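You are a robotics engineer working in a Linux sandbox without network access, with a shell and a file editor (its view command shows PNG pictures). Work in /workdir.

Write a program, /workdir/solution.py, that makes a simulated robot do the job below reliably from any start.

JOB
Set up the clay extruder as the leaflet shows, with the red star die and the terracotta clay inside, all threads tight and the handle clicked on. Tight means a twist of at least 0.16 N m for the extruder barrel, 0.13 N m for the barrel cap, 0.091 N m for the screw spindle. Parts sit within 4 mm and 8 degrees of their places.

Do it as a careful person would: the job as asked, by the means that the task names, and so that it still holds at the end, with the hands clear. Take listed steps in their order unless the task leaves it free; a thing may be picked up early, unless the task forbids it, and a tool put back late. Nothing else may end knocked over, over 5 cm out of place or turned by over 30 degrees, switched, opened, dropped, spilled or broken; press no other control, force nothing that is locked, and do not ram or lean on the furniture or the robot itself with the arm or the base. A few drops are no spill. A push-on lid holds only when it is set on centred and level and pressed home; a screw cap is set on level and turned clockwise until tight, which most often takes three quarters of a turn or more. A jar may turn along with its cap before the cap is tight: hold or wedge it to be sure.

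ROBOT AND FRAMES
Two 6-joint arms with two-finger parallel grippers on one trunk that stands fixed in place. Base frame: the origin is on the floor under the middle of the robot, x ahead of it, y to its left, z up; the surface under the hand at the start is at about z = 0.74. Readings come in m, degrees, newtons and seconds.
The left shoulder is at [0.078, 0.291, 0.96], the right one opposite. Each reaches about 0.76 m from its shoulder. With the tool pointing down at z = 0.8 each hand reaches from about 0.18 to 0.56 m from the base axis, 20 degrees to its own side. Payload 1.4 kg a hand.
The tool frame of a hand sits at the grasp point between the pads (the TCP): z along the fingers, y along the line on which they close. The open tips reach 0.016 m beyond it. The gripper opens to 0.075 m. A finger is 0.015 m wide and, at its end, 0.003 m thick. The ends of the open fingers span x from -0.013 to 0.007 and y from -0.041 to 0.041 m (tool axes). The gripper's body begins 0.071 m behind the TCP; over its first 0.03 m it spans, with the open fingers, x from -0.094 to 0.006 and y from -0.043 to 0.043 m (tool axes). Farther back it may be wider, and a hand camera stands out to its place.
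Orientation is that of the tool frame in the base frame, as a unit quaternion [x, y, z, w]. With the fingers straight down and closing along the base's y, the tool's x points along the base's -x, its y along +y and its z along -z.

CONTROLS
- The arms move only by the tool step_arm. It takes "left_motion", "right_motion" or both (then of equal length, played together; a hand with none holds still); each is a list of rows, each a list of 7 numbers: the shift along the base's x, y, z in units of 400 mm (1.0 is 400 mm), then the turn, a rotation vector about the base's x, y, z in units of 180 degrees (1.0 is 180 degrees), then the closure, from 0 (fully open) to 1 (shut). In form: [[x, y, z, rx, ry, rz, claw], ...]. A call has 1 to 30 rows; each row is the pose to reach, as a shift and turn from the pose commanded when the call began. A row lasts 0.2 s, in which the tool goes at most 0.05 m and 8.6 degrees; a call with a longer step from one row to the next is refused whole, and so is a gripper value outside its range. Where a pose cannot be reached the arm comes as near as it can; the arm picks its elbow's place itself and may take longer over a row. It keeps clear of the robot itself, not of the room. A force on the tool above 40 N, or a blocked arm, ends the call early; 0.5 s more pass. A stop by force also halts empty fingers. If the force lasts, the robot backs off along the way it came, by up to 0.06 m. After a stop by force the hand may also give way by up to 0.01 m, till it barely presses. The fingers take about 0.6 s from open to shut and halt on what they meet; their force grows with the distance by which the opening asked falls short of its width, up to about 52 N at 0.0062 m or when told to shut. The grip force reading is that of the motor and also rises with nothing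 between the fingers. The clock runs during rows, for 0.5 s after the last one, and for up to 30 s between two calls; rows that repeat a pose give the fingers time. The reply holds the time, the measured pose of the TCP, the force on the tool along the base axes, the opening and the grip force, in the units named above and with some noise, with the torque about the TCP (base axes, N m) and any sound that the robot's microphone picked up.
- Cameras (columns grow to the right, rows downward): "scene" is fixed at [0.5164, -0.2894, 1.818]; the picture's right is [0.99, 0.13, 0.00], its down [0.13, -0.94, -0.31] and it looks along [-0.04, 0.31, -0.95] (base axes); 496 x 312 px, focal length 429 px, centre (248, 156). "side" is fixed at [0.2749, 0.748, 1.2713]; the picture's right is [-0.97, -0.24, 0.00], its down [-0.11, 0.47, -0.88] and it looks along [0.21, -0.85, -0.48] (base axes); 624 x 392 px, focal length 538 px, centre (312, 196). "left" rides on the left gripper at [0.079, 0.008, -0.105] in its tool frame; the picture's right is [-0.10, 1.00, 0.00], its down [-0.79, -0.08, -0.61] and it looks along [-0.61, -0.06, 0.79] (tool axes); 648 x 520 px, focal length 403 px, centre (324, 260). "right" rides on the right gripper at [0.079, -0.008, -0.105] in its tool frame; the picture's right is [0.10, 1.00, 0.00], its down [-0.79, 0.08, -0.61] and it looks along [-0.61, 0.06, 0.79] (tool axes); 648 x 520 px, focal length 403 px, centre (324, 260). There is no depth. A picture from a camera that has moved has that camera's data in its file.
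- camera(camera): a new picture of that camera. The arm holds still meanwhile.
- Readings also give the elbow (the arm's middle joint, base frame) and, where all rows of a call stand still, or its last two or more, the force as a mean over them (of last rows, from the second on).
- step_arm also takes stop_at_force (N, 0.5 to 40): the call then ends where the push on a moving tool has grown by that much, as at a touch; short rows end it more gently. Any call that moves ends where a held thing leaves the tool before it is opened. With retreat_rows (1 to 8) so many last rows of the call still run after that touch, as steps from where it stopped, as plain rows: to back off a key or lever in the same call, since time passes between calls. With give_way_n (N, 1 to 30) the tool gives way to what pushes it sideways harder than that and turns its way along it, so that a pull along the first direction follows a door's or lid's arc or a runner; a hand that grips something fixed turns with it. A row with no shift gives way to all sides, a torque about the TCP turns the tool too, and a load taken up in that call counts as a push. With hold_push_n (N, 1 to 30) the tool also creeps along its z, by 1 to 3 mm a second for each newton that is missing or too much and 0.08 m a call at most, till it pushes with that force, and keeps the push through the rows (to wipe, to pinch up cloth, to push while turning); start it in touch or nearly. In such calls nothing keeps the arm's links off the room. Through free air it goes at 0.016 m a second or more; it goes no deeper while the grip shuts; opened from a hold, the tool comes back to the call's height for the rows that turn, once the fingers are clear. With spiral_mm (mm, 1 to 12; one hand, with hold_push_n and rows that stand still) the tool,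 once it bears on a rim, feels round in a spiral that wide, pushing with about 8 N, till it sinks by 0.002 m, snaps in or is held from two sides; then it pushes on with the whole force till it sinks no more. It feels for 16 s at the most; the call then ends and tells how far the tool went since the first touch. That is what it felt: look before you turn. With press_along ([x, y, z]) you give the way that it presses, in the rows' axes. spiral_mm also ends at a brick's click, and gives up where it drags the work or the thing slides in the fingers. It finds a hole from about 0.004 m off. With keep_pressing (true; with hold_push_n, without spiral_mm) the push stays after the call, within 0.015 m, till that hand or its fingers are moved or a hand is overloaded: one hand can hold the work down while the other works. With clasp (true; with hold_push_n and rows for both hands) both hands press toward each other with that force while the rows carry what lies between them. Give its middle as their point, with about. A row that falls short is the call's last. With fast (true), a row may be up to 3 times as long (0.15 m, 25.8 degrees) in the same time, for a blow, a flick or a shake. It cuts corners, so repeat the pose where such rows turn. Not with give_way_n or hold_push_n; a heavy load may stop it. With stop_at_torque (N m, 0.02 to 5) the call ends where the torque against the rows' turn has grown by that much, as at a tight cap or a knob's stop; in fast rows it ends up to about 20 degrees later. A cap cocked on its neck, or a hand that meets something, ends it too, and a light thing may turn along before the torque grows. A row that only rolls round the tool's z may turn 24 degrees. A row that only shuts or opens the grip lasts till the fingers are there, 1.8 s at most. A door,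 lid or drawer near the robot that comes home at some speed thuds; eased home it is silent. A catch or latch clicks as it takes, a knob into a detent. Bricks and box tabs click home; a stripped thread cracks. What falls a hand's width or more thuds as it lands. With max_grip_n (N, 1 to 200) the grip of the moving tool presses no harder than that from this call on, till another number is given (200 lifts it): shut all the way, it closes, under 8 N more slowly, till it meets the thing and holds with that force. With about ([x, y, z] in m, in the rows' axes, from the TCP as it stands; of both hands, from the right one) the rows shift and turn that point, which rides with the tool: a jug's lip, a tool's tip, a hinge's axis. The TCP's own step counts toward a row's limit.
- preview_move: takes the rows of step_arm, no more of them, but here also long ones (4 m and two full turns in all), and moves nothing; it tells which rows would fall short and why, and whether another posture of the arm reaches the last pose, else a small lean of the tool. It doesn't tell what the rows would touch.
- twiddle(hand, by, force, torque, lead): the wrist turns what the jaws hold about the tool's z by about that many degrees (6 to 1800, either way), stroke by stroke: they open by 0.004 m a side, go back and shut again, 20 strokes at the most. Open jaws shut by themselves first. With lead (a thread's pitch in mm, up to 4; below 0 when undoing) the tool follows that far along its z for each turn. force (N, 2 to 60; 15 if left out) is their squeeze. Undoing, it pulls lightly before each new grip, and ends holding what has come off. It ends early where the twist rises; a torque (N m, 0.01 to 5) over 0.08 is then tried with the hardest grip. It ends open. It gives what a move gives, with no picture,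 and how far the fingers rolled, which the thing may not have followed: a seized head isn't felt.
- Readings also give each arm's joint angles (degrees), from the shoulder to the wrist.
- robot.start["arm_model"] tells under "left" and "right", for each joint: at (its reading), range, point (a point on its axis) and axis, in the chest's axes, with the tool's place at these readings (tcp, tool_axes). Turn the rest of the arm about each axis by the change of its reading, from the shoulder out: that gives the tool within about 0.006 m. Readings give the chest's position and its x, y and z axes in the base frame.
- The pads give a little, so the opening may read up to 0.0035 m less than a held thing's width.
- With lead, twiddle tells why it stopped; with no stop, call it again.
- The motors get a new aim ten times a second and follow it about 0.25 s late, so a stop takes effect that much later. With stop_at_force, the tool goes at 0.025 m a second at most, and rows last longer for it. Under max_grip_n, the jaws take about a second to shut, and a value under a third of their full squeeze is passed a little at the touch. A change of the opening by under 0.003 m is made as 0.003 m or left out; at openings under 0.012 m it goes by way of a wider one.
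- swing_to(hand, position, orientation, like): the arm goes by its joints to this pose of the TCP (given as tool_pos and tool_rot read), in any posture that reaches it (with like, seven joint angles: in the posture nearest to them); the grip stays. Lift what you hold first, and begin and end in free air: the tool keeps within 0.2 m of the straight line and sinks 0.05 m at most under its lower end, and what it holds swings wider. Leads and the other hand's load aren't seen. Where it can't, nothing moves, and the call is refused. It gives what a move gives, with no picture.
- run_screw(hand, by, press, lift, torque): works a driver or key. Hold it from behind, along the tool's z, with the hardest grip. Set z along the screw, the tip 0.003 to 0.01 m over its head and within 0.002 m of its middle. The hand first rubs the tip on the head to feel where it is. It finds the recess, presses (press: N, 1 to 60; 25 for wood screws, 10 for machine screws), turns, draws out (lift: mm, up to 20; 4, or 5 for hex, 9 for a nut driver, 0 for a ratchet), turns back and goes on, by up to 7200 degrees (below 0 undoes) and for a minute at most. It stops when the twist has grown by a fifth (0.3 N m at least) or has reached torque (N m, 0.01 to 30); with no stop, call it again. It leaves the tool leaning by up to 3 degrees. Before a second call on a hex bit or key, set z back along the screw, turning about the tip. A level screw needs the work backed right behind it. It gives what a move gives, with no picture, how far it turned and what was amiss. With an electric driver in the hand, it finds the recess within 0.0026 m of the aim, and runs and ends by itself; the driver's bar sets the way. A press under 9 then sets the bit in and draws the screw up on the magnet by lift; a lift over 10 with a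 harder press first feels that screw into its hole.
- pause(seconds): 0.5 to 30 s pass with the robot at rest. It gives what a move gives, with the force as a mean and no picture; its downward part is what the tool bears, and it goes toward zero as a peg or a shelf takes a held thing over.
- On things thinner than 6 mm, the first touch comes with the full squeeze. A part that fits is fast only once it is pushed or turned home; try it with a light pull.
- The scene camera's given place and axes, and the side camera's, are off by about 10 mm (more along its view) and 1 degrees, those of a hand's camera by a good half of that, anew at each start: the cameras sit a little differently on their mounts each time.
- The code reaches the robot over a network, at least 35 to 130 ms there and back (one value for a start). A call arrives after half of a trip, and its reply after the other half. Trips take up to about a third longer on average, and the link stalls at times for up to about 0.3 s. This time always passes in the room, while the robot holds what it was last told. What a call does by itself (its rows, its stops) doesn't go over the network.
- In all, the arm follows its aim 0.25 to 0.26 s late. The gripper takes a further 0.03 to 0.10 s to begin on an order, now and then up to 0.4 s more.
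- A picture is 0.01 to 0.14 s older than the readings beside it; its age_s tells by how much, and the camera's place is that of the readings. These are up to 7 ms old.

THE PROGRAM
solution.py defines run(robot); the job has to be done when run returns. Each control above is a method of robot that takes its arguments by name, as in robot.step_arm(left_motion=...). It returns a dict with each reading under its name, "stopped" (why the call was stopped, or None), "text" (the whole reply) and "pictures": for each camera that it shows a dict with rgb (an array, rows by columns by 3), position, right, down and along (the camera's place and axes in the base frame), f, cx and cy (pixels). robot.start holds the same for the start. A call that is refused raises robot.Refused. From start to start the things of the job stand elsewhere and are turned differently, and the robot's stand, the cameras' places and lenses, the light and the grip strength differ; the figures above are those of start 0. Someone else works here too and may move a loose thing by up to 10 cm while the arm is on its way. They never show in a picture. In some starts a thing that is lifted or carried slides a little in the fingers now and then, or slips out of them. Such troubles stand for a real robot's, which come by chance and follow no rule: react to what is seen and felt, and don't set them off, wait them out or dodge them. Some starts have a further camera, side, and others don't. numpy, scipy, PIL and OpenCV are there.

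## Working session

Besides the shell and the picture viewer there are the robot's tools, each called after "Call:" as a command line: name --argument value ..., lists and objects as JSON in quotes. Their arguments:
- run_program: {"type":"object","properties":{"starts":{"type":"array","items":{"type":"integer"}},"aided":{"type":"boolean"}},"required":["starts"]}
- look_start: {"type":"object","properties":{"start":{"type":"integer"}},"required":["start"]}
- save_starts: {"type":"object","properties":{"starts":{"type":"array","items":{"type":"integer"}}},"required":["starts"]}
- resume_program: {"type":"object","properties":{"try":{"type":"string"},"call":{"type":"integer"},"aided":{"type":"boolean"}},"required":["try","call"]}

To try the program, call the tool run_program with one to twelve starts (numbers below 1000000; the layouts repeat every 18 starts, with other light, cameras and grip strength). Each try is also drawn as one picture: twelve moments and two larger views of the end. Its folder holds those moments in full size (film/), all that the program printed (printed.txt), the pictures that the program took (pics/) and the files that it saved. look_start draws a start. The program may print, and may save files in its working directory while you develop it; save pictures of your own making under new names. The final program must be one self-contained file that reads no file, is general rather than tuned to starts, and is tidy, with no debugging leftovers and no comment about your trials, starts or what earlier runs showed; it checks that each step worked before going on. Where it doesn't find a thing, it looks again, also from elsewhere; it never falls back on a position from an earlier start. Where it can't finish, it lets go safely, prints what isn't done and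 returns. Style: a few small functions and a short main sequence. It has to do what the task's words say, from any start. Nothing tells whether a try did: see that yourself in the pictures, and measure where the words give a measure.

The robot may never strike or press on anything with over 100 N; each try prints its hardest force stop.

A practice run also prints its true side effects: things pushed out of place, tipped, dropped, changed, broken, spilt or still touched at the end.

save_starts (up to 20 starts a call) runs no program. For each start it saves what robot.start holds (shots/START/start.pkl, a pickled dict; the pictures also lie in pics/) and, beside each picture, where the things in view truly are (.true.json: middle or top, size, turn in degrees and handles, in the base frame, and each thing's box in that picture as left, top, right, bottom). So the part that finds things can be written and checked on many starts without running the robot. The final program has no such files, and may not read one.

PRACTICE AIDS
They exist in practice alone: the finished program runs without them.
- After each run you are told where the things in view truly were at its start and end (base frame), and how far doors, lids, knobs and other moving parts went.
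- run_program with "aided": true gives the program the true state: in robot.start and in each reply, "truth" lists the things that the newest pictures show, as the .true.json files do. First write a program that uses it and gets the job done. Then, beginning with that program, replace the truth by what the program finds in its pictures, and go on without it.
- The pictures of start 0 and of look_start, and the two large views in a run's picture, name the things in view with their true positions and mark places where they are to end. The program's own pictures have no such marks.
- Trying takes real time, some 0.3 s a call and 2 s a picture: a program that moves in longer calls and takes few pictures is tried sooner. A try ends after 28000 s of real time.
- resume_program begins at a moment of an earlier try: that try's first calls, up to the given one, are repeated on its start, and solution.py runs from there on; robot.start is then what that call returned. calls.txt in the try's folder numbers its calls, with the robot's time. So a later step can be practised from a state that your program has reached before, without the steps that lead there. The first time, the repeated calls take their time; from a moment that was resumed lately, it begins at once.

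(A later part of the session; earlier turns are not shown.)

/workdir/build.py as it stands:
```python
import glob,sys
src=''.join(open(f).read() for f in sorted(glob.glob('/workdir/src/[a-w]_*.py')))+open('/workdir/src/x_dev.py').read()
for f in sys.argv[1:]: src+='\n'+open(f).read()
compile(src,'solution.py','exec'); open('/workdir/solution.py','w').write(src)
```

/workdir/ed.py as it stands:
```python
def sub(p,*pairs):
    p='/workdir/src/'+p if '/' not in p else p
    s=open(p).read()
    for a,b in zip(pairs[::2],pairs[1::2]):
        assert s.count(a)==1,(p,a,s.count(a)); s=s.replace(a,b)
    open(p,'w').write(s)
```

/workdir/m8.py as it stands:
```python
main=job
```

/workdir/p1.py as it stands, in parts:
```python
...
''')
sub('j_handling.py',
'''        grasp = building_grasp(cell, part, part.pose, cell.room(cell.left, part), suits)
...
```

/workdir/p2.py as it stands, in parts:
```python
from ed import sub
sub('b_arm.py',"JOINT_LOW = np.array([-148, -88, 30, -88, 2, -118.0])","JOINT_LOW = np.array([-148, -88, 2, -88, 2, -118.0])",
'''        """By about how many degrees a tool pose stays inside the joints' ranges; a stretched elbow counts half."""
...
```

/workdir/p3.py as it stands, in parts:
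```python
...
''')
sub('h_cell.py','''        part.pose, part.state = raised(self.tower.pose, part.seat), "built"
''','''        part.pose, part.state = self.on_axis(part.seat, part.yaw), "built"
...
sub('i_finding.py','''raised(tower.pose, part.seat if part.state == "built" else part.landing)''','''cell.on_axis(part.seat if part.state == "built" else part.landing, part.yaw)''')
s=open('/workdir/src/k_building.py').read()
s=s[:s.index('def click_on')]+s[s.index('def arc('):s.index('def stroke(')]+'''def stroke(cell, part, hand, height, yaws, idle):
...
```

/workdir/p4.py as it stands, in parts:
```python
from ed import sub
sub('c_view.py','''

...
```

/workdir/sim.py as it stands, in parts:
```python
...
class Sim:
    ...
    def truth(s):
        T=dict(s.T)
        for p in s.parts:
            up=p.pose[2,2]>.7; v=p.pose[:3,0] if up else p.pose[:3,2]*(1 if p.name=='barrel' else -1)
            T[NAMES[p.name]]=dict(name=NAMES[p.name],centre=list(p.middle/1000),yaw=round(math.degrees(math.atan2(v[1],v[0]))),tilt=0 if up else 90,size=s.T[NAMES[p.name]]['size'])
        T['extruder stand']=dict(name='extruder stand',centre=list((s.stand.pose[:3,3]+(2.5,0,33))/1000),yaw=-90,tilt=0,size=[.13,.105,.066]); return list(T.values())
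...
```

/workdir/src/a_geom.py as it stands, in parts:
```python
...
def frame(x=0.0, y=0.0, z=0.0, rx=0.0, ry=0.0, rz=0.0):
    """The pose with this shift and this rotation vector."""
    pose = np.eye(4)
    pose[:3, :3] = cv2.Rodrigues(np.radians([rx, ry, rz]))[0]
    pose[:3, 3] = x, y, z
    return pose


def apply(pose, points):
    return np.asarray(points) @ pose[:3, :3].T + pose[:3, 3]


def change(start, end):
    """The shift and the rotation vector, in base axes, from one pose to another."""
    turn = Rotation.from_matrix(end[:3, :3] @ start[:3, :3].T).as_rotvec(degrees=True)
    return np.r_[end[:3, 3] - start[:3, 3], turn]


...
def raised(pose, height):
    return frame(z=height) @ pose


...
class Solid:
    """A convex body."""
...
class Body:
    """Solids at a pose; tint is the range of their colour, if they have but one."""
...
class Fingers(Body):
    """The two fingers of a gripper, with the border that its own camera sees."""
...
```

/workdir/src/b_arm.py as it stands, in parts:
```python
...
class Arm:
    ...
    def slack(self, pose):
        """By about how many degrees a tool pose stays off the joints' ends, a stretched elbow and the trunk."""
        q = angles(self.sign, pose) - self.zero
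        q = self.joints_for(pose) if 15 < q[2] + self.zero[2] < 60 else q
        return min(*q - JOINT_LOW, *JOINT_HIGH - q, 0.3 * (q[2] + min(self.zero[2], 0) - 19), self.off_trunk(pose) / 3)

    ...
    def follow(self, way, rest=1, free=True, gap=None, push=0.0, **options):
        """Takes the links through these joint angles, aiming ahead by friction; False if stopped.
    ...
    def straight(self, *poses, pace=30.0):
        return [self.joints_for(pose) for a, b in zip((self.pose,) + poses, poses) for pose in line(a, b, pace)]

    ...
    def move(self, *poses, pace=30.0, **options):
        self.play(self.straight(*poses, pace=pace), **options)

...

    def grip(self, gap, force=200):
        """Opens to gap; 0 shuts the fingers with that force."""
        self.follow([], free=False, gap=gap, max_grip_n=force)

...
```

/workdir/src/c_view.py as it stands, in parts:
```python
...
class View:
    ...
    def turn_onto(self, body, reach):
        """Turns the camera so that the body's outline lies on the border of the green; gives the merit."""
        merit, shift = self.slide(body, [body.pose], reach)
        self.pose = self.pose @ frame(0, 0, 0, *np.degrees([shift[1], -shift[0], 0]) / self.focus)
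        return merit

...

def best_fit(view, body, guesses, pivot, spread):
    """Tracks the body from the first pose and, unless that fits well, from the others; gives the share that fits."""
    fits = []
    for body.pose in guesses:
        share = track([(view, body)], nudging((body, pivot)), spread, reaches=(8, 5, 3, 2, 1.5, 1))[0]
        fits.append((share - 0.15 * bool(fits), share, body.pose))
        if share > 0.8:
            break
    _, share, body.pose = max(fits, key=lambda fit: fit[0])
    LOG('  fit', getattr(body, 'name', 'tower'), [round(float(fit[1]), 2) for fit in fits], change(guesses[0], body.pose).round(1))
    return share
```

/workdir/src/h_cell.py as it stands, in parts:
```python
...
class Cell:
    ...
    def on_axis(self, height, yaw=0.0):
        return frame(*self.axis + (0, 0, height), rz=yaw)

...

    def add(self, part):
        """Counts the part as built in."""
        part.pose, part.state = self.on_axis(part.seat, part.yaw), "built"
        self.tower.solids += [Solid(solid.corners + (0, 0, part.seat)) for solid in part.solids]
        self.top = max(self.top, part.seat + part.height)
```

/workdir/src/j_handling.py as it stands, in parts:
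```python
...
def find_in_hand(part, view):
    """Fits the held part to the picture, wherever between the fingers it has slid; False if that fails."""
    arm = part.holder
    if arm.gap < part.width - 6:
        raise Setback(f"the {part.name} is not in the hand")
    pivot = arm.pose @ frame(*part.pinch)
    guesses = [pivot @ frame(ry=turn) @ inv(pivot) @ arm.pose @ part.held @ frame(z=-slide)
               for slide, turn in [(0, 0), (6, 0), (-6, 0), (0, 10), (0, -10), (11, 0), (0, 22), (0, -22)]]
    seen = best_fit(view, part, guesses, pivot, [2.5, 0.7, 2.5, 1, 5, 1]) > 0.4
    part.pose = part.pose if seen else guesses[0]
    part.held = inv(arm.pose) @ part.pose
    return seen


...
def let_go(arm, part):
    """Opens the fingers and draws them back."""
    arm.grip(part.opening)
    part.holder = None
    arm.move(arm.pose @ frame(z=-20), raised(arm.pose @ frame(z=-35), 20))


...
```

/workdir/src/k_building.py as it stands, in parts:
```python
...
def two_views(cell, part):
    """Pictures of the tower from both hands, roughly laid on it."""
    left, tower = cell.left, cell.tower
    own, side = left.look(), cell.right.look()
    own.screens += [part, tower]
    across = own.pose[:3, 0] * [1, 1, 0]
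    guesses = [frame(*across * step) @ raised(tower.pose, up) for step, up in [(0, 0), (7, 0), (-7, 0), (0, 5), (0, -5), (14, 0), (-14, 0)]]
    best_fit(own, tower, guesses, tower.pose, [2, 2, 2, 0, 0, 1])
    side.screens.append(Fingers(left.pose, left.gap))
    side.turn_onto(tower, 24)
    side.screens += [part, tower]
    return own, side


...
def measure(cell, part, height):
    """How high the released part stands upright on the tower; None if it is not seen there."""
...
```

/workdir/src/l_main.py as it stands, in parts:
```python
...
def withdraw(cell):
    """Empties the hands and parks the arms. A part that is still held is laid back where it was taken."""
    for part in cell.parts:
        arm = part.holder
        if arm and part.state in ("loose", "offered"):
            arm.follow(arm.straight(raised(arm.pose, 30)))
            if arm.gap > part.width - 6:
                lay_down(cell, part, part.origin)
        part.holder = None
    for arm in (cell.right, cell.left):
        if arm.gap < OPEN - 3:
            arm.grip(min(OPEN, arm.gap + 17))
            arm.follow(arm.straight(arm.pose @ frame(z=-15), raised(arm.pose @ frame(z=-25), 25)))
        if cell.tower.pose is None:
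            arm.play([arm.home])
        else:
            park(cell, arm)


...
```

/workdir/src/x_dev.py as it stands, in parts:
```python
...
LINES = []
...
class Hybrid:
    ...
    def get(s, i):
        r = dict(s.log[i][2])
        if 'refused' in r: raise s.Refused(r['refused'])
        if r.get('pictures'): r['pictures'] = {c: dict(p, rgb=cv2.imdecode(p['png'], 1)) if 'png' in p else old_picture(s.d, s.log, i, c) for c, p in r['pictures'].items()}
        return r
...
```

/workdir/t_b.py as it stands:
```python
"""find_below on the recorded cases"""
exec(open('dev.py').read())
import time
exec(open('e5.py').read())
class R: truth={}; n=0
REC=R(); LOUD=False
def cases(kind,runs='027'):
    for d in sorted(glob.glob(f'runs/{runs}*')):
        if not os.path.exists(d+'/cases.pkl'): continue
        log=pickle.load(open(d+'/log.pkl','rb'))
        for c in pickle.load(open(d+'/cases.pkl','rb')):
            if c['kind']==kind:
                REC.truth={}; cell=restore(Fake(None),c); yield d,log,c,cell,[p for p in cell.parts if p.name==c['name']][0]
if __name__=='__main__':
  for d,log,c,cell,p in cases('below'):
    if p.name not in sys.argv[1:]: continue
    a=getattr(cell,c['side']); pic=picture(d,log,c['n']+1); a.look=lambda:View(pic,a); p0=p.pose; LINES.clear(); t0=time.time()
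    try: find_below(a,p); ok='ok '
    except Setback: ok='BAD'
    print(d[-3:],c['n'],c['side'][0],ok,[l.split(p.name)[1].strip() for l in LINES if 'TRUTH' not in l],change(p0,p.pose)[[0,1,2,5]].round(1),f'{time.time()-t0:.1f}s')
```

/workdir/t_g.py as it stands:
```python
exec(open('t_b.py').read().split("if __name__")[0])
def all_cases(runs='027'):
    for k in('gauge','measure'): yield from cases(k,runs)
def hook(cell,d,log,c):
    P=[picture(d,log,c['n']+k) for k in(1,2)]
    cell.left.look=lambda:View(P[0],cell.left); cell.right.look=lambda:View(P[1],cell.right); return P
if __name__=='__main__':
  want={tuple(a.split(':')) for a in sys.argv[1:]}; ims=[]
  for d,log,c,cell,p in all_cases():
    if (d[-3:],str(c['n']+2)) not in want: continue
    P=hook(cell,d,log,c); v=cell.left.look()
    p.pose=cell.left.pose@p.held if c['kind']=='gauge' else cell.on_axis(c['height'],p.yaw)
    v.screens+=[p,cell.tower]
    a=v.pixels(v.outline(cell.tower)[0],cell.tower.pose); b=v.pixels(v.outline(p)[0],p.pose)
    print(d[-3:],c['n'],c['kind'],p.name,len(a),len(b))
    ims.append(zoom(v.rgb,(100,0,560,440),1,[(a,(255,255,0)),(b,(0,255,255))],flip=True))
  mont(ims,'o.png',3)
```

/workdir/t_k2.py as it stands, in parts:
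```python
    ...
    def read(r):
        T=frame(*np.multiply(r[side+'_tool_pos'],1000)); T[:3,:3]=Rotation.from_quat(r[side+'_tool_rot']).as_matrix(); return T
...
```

View /workdir/o.png

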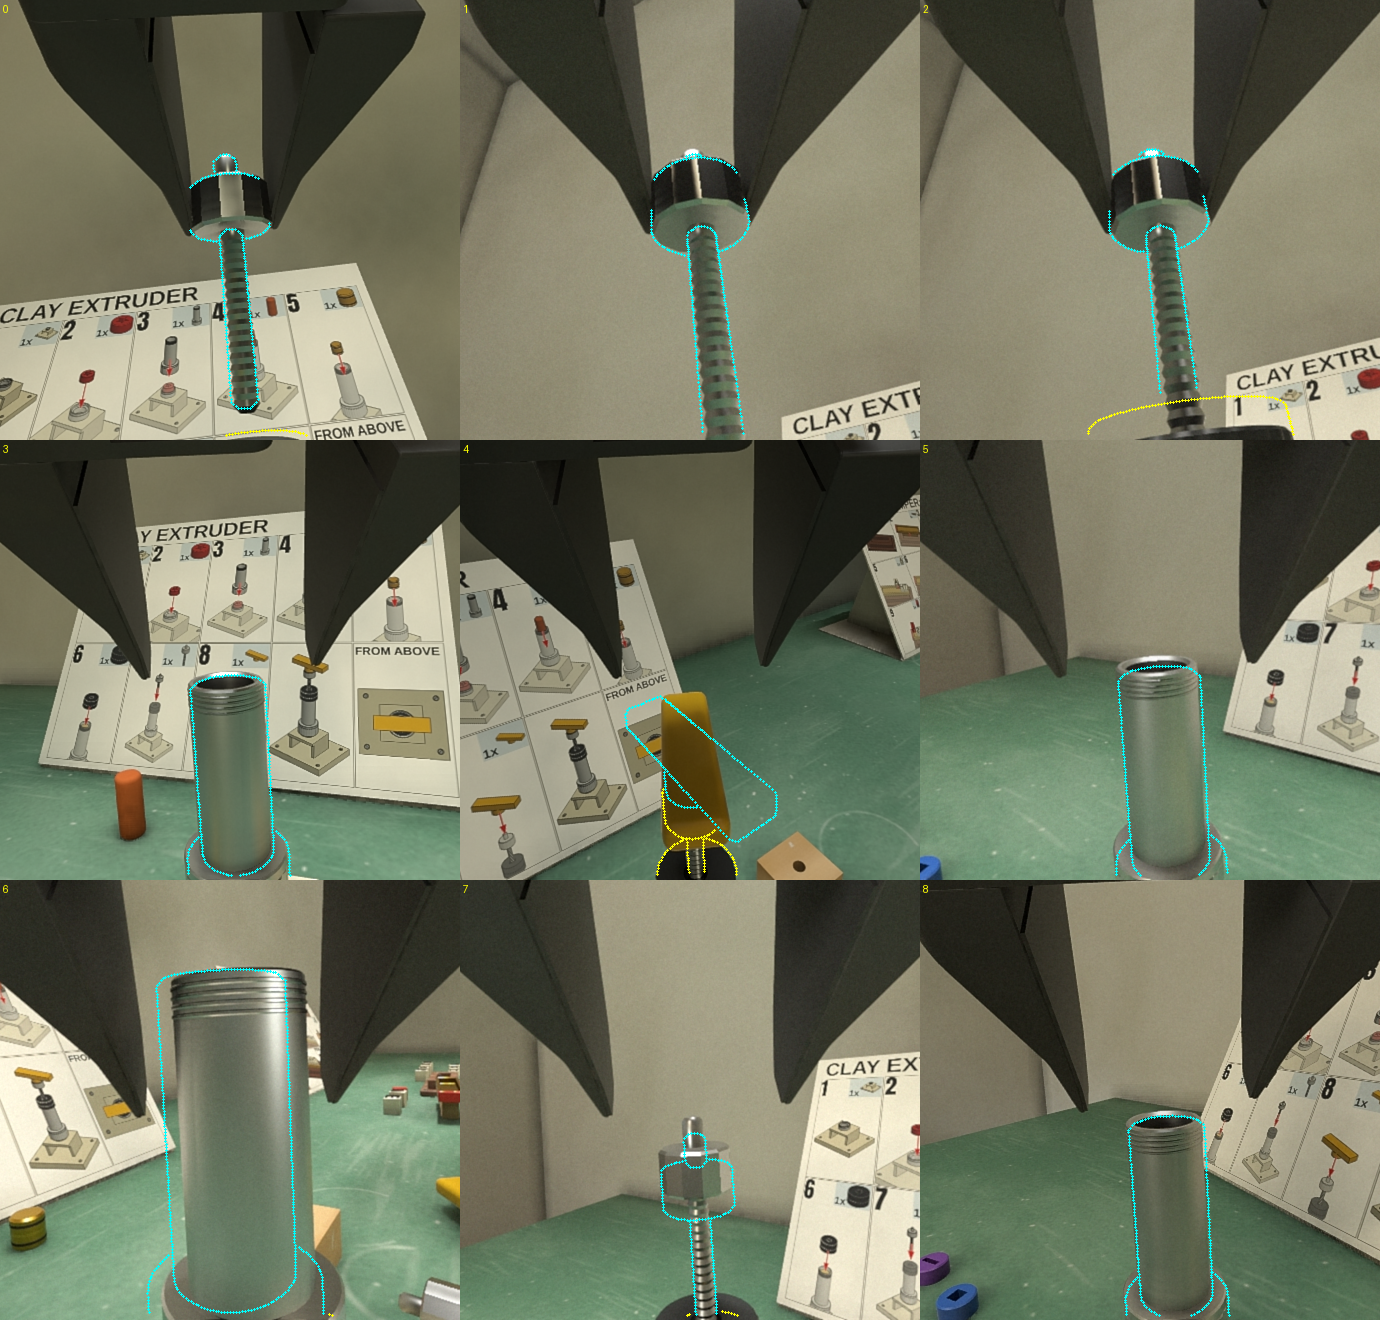

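```bash
cd /workdir; export OMP_NUM_THREADS=1; python3 - <<'EOF'
from ed import sub
sub('h_cell.py','''    def add(self, part):
        """Counts the part as built in."""
        part.pose, part.state = self.on_axis(part.seat, part.yaw), "built"
        self.tower.solids += [Solid(solid.corners + (0, 0, part.seat)) for solid in part.solids]
        self.top = max(self.top, part.seat + part.height)
''','''    def tower_with(self, part):
        """The tower and the part on it as one body."""
        place = inv(self.tower.pose) @ part.pose
        return Body(self.tower.solids + [Solid(apply(place, solid.corners)) for solid in part.solids], self.tower.pose)

    def add(self, part):
        """Counts the part as built in."""
        part.pose, part.state = self.on_axis(part.seat, part.yaw), "built"
        self.tower, self.top = self.tower_with(part), max(self.top, part.seat + part.height)
''')
sub('k_building.py','''    own.screens += [part, tower]
    across''','''    whole = cell.tower_with(part) if part.thread and not part.holder else tower
    own.screens += [part] * (whole is tower)
    across''','''    best_fit(own, tower, guesses, tower.pose, [2, 2, 2, 0, 0, 1])
    side.screens.append(Fingers(left.pose, left.gap))
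    side.turn_onto(tower, 24)
    side.screens += [part, tower]
''','''    best_fit(own, whole, guesses, tower.pose, [2, 2, 2, 0, 0, 1], 0.6)
    tower.pose = whole.pose
    side.screens.append(Fingers(left.pose, left.gap))
    side.turn_onto(tower, 24)
    for view in (own, side):
        view.screens += [part, tower]
''')
sub('c_view.py','''def best_fit(view, body, guesses, pivot, spread):
    """Tracks the body from the first pose and, unless that fits well, from the others; gives the share that fits."""''',
'''def best_fit(view, body, guesses, pivot, spread, least):
    """Tracks the body from the first pose and, unless that fits well, from the others; gives the share that fits.

    The others count only where their share is above least.
    """''','''        fits.append((share - 0.15 * bool(fits), share, body.pose))''','''        fits.append(((share - 0.15) * (share > least) if fits else share, share, body.pose))''')
sub('j_handling.py','[2.5, 0.7, 2.5, 1, 5, 1]) > 0.4','[2.5, 0.7, 2.5, 1, 5, 1], 0.4) > 0.4',
'''    part.holder = None
    arm.move(arm.pose @ frame(z=-20), raised(arm.pose @ frame(z=-35), 20))
''','''    part.holder = None
    arm.back_off(35, 20)
''')
sub('b_arm.py','''    def grip(self, gap, force=200):''','''    def back_off(self, distance, lift):
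        """Draws the hand back along its fingers and lifts it, as far as the arm reaches."""
        poses = [self.pose @ frame(z=-0.6 * distance), raised(self.pose @ frame(z=-distance), lift)]
        self.follow(self.straight(*[pose for pose in poses if self.slack(pose) > -1]))

    def grip(self, gap, force=200):''')
sub('l_main.py','''            arm.follow(arm.straight(arm.pose @ frame(z=-15), raised(arm.pose @ frame(z=-25), 25)))''','''            arm.back_off(25, 25)''',
'''            arm.follow(arm.straight(raised(arm.pose, 30)))''','''            arm.back_off(0, 30)''')
EOF
cat > t_g2.py <<'EOF'
exec(open('t_g.py').read().split("if __name__")[0])
for d,log,c,cell,p in cases('measure',sys.argv[1]):
    if not p.thread: continue
    hook(cell,d,log,c); LINES.clear(); t0=cell.tower.pose; REC.truth=c['truth']; REC.truth.update({t['name']:t for k in(1,2) for t in log[c['n']+k][2].get('truth') or []})
    try: h=measure(cell,p,c['height'])
    except Setback as e: h=str(e)
    print(d[-3:],c['n'],p.name[:3],round(c['height'],1),h and round(h,1),LINES[-1].split(p.name)[1].split(']')[0],'|',LINES[0].split('tower')[1].split(']')[0],LINES[1].split('both')[1].split(']')[0],change(t0,cell.tower.pose)[:3].round(1))
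EOF
(python3 t_g2.py '027*_1[01][89]' >/tmp/o1 2>&1 & python3 t_g2.py '027*_11[0-3]' > /tmp/o2 2>&1; wait; cat /tmp/o1 /tmp/o2 | sed -E 's/np\.float64//g; s/  +/ /g; s/\[ /[/g' ); ls -d runs/027*
```

```text
Traceback (most recent call last):
 File "/workdir/t_g2.py", line 1, in <module>
 exec(open('t_g.py').read().split("if __name__")[0])
 ~~~~^^^^^^^^^^^^^^^^^^^^^^^^^^^^^^^^^^^^^^^^^^^^^^^
 File "<string>", line 1
 exec(open('t_b.py').read().split("
 ^
SyntaxError: unterminated string literal (detected at line 1)
Traceback (most recent call last):
 File "/workdir/t_g2.py", line 1, in <module>
 exec(open('t_g.py').read().split("if __name__")[0])
 ~~~~^^^^^^^^^^^^^^^^^^^^^^^^^^^^^^^^^^^^^^^^^^^^^^^
 File "<string>", line 1
 exec(open('t_b.py').read().split("
 ^
SyntaxError: unterminated string literal (detected at line 1)
runs/027_start108
runs/027_start109
runs/027_start110
runs/027_start111
runs/027_start112
runs/027_start113
```

```bash
cd /workdir; export OMP_NUM_THREADS=1; sed -i '1s/.*/exec(open("t_g.py").read().split("\\nif __name__")[0])/' t_g2.py
(python3 t_g2.py '027*t1[01][89]' >/tmp/o1 2>&1 & python3 t_g2.py '027*t11[0-3]' > /tmp/o2 2>&1; wait; cat /tmp/o1 /tmp/o2 | sed -E 's/np\.float64//g; s/  +/ /g; s/\[ /[/g' )
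```

```text
108 128 bar 62.5 62.9 [0.5 0. 62.5 | [0.62, 0.2, 0.3, 0.9 [0.85 0.98 0.07 0.8 [-0.7 1.4 1.7]
108 151 bar 59.9 60.9 [0.5 0. 60.5 | [0.68, 0.19, 0.32, 0.72, 0.5, 0.16, 0.13 [0.76 0.98 1. 0.84 [-1.5 0.3 0.4]
108 169 bar 58.8 58.7 [0.5 0. 58.5 | [0.81 [0.72 0.95 1. 0.87 [0.7 1.4 0.2]
108 192 bar 57.7 57.6 [0.5 0. 56.5 | [0.75, 0.21, 0.58, 0.74, 0.54, 0.15, 0.19 [0.83 0.89 0. 0.79 [1.1 -2. -1.4]
108 419 cap 148 147.0 [0.5 0. 148. | [1.0 [1. 1. 1. 0.89 [0.1 -0.1 -0.1]
108 440 cap 144.5 144.0 [0.5 0. 145. | [0.83 [0.94 1. 0.91 0.8 [-0.1 2. 1.5]
108 458 cap 142 141.9 [0.5 0. 143. | [0.98 [0.99 1. 0.92 0.86 [-0.1 0.1 -0.1]
108 476 cap 142 141.7 [0.5 0. 142. | [0.99 [0.98 0.97 1. 0.88 [1.2 -2.4 -3. ]
108 638 spi 160.3 160.7 [0.5 0. 159.5 | [0.78, 0.39, 0.35, 0.84 [0.81 0.78 1. 0.91 [-0.3 2.5 1.9]
108 657 spi 157.4 157.6 [0.5 0. 156.5 | [0.82 [0.76 0.71 1. 0.96 [-1.2 -0.8 1. ]
108 675 spi 153.9 153.9 [0.5 0. 152.5 | [0.79, 0.19, 0.22, 0.79, 0.46, 0.31, 0.15 [0.73 0.79 1. 0.92 [-0.1 -0.4 0.2]
108 693 spi 150.6 150.7 [-0.5 0. 149.5 | [0.75, 0.21, 0.22, 0.79, 0.27, 0.27, 0.22 [0.71 0.87 1. 0.91 [-0. -0.4 0.2]
108 707 spi 149.1 149.2 [-0.5 0. 148.5 | [0.87 [0.87 0.86 1. 0.92 [1.2 -0.4 -1.5]
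109 166 bar 62.5 63.3 [0.5 0. 62.5 | [0.51, 0.38, 0.31, 0.85 [0.85 0.96 0.91 0.83 [0.7 2.5 1.3]
109 191 bar 61.3 60.5 [0.5 0. 60.5 | [0.66, 0.27, 0.19, 0.66, 0.42, 0.19, 0.21 [0.73 0.98 0.9 0.88 [0.3 0.4 2.6]
109 209 bar 58.4 58.1 [-0.5 0. 58.5 | [0.78, 0.22, 0.2, 0.77, 0.49, 0.11, 0.14 [0.72 0.65 0.96 0.88 [-0.2 -0.2 0.2]
109 228 bar 56.7 57.4 [-0.5 0. 56.5 | [0.82 [0.89 0.85 1. 0.85 [-0.3 -2.1 -2.5]
109 317 cap 148 147.7 [-0.5 0. 148. | [1.0 [1. 1. 1. 0.93 [-0.6 1. -0.8]
109 337 cap 145.1 144.5 [-0.5 0. 145. | [0.81 [0.91 1. 0.85 0.93 [0.3 0.7 2.6]
109 357 cap 142.1 142.3 [-0.5 0. 143. | [0.89 [0.97 0.97 0.85 0.88 [0.9 0.4 -0.3]
109 376 cap 142 142.0 [-0.5 0. 142. | [1.0 [0.99 1. 1. 0.9 [-0.4 -2.1 -3.3]
109 544 spi 160.3 160.5 [-0.5 0. 159.5 | [0.88 [0.9 0.8 1. 0.95 [-2. -0.4 1.1]
109 565 spi 157.4 156.9 [-0.5 0. 156.5 | [0.84 [0.76 0.95 1. 0.94 [0.8 1.2 2.5]
109 583 spi 154.3 154.2 [-0.5 0. 152.5 | [0.87 [0.73 0.92 1. 0.93 [0.1 0.4 0.1]
109 601 spi 150.9 150.9 [-0.5 0. 149.5 | [0.82 [0.67 0.92 0.99 0.95 [-0.2 -0.6 0.2]
109 615 spi 149.1 149.1 [-0.5 0. 148.5 | [0.79, 0.29, 0.35, 0.2, 0.82 [0.88 0.95 1. 0.9 [-0.7 -2.3 -2.3]
110 128 bar 62.5 62.1 [0.5 0. 62.5 | [0.32, 0.25, 0.38, 0.82 [0.88 0.73 0. 0.88 [2.1 2.6 4.4]
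110 147 bar 61.1 60.7 [-0.5 0. 60.5 | [0.33, 0.36, 0.27, 0.83 [0.74 0.83 1. 0.85 [2.4 3.5 4.6]
110 165 bar 58.5 58.6 [-0.5 0. 58.5 | [0.74, 0.19, 0.25, 0.81 [0.79 0.77 1. 0.83 [-0.3 1.6 0.5]
110 185 bar 56.7 57.6 [0.5 0. 56.5 | [0.43, 0.11, 0.63, 0.25, 0.25, 0.05, 0.12 [0.84 0.93 0. 0.56 [-5.1 0.8 -1. ]
110 191 bar 55.7 57.0 [0.5 0. 56.5 | [0.35, 0.32, 0.2, 0.81 [0.92 0.89 0. 0.78 [6.3 9.9 -0.7]
110 410 cap 148 147.5 [0.5 0. 148. | [1.0 [0.99 1. 1. 0.91 [0.6 0.7 -1. ]
110 430 cap 144.9 144.4 [0.5 0. 145. | [0.76, 0.42, 0.26, 0.39, 0.65, 0.22, 0.29 [0.9 0.93 0.97 0.91 [0.4 -0.8 -0.8]
110 448 cap 142.1 142.2 [0.5 0. 143. | [0.98 [0.98 1. 0.97 0.89 [0.5 1.4 -0. ]
110 467 cap 142 142.4 [0.5 0. 142. | [1.0 [1. 1. 1. 0.86 [-0.3 -0.9 -1.4]
110 497 spi 160.3 160.0 [0.5 0. 159.5 | [0.46, 0.2, 0.3, 0.68, 0.29, 0.2, 0.22 [0.57 0.91 1. 0.9 [3.1 3.1 5.2]
110 518 spi 157.4 157.4 [0.5 0. 156.5 | [0.75, 0.17, 0.29, 0.65, 0.56, 0.28, 0.18 [0.85 0.74 1. 0.92 [-0.9 -0.8 -0.3]
110 536 spi 154.0 154.2 [-0.5 0. 152.5 | [0.71, 0.26, 0.3, 0.65, 0.64, 0.29, 0.23 [0.72 0.81 1. 0.91 [0.4 -0.4 -0.1]
110 554 spi 150.8 150.8 [-0.5 0. 149.5 | [0.77, 0.27, 0.32, 0.15, 0.68, 0.27, 0.2 [0.75 0.81 1. 0.93 [-0.1 0.6 -0.3]
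110 568 spi 149.1 149.1 [-0.5 0. 148.5 | [0.77, 0.25, 0.34, 0.76, 0.51, 0.14, 0.22 [0.7 0.87 1. 0.89 [-0.9 0. 0.5]
111 131 bar 62.5 63.4 [-0.5 0. 62.5 | [0.83 [0.95 0.98 0.9 0.81 [0.5 -0.1 0.4]
111 150 bar 61.3 60.6 [-0.5 0. 60.5 | [0.73, 0.17, 0.67, 0.75, 0.33, 0.13, 0.21 [0.81 0.98 0.89 0.88 [-1.1 -1.2 1.5]
111 169 bar 58.6 58.7 [-0.5 0. 58.5 | [0.85 [0.8 0.98 1. 0.83 [0.1 0. -0.7]
111 190 bar 57.3 57.9 [-0.5 0. 56.5 | [0.89 [0.95 0.85 1. 0.9 [0.2 -0.7 -1.2]
111 410 cap 148 146.9 [-0.5 0. 148. | [0.93 [0.99 1. 0.95 0.91 [-0.7 -1.3 -0.4]
111 430 cap 144.6 144.5 [-0.5 0. 145. | [0.85 [0.95 1. 0.82 0.93 [-0.2 0.4 0.9]
111 448 cap 142.1 142.1 [-0.5 0. 143. | [0.9 [0.98 1. 0.84 0.94 [0. 0.3 -0.1]
111 465 cap 142 141.9 [-0.5 0. 142. | [1.0 [1. 1. 1. 0.93 [0.3 -1.3 -1.9]
111 495 spi 160.3 160.6 [-0.5 0. 159.5 | [0.8, 0.84 [0.85 0.86 1. 0.94 [-0.3 2.6 2.6]
111 514 spi 157.2 156.8 [-0.5 0. 156.5 | [0.88 [0.88 1. 1. 0.97 [-0.1 -0.5 0.4]
111 532 spi 154.1 154.1 [-0.5 0. 152.5 | [0.85 [0.76 0.95 1. 0.95 [-0.4 -1.3 0.3]
111 550 spi 150.7 150.8 [-0.5 0. 149.5 | [0.83 [0.68 0.97 1. 0.95 [0.6 1.4 -0.1]
111 564 spi 149.1 149.0 [-0.5 0. 148.5 | [0.83 [0.83 0.9 1. 0.96 [-0. -0.6 -0.7]
112 143 bar 62.5 63.4 [-0.5 0. 62.5 | [0.47, 0.41, 0.32, 0.75, 0.51, 0.27, 0.22 [0.87 0.98 0.92 0.86 [0.9 2.5 4.3]
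112 162 bar 61.1 61.1 [-0.5 0. 60.5 | [0.43, 0.22, 0.25, 0.79, 0.39, 0.2, 0.13 [0.69 1. 0.94 0.81 [-1.1 -3.7 1.3]
112 180 bar 58.8 58.9 [-0.5 0. 58.5 | [0.81 [0.7 1. 0.96 0.86 [0.4 0.8 0.2]
112 199 bar 57.3 57.8 [0.5 0. 56.5 | [0.85 [0.85 0.94 0.95 0.83 [1.1 2.7 -1.7]
112 286 cap 148 147.4 [0.5 0. 148. | [1.0 [1. 1. 1. 0.88 [-0. 1.1 -0.2]
112 306 cap 145.0 144.7 [0.5 0. 145. | [0.77, 0.29, 0.32, 0.76, 0.5, 0.17, 0.15 [0.92 1. 0.81 0.94 [0.5 -0.8 1.7]
112 324 cap 142.3 142.2 [0.5 0. 143. | [0.86 [0.97 1. 0.85 0.92 [-0.3 -0.4 0.1]
112 343 cap 142 141.8 [0.5 0. 142. | [1.0 [1. 1. 1. 0.94 [1.1 0.5 -2.4]
113 184 bar 62.5 61.6 [0.5 0. 62.5 | [0.79, 0.17, 0.31, 0.81 [0.84 0.61 0. 0.77 [-0.5 0.5 3.5]
113 203 bar 60.9 60.2 [-0.5 0. 60.5 | [0.75, 0.34, 0.26, 0.86 [0.73 0.7 1. 0.82 [0.5 0.5 1.2]
113 221 bar 58.0 58.2 [-0.5 0. 58.5 | [0.77, 0.33, 0.28, 0.85 [0.72 0.8 1. 0.79 [0.2 0. -0.3]
113 238 bar 57.1 57.4 [-0.5 0. 56.5 | [0.82 [0.88 0.78 0.13 0.72 [0.2 -2.7 -0.7]
113 324 cap 148 148.1 [-0.5 0. 148. | [0.98 [0.99 1. 1. 0.78 [-0.7 -1.7 -1. ]
113 343 cap 145.1 143.9 [-0.5 0. 145. | [0.66, 0.33, 0.21, 0.58, 0.51, 0.16, 0.24 [0.89 0.85 0.92 0.88 [0.6 1.7 1.4]
113 361 cap 142 141.6 [0.5 0. 143. | [0.9 [0.88 0.92 0.91 0.78 [-0.1 0.7 0.1]
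113 379 cap 142 142.2 [-0.5 0. 142. | [1.0 [1. 1. 1. 0.74 [-0.3 -1.9 -2.5]
113 409 spi 160.3 160.4 [-0.5 0. 159.5 | [0.77, 0.21, 0.4, 0.76, 0.48, 0.23, 0.34 [0.8 0.81 1. 0.84 [-0.5 0.6 0.7]
113 430 spi 157.3 156.7 [-0.5 0. 156.5 | [0.81 [0.82 0.88 0.98 0.88 [0.4 0.4 0.6]
113 448 spi 153.9 154.0 [0.5 0. 152.5 | [0.8, 0.33, 0.33, 0.82 [0.8 0.88 1. 0.87 [0.2 0.3 -0.4]
113 466 spi 150.7 150.6 [0.5 0. 149.5 | [0.84 [0.88 0.85 0.99 0.85 [0. 0.8 0. ]
113 480 spi 149.0 149.3 [-0.5 0. 148.5 | [0.82 [0.76 0.85 1. 0.78 [-3.8 3.1 -0.5]
```

```bash
cd /workdir; export OMP_NUM_THREADS=1; sed -i 's/\[2, 2, 2, 0, 0, 1\], 0.6)/[2, 2, 2, 0, 0, 1], 0.66)/' src/k_building.py; python3 build.py e5.py m8.py; (timeout 500 python3 sim.py 4 > /tmp/o1 2>&1 & timeout 500 python3 sim.py 7 > /tmp/o2 2>&1; wait; cat /tmp/o1 /tmp/o2)
```

```text
Setback: the fingers missed the spindle
Setback: the fingers missed the spindle
Setback: the fingers missed the spindle
Setback: the fingers missed the spindle
Setback: the fingers missed the spindle
Setback: the fingers missed the spindle
Setback: the fingers missed the spindle
Setback: the fingers missed the spindle
Not built in: spindle, handle
layout 4 calls 391 pics 160 sim 918 real 246 [('die', 0, 0, 62), ('bar', 0, 0, 57), ('cla', 0, 0, 75), ('pis', 0, 0, 125), ('cap', 0, 0, 142), ('spi', 134, -114, 13), ('han', -13, -201, 0)]
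The extruder is set up.
layout 7 calls 403 pics 127 sim 944 real 209 [('die', 0, 0, 62), ('bar', 0, 0, 57), ('cla', 0, 0, 75), ('pis', 0, 0, 125), ('cap', 0, 0, 142), ('spi', 0, 0, 148), ('han', 0, 0, 216)]
```

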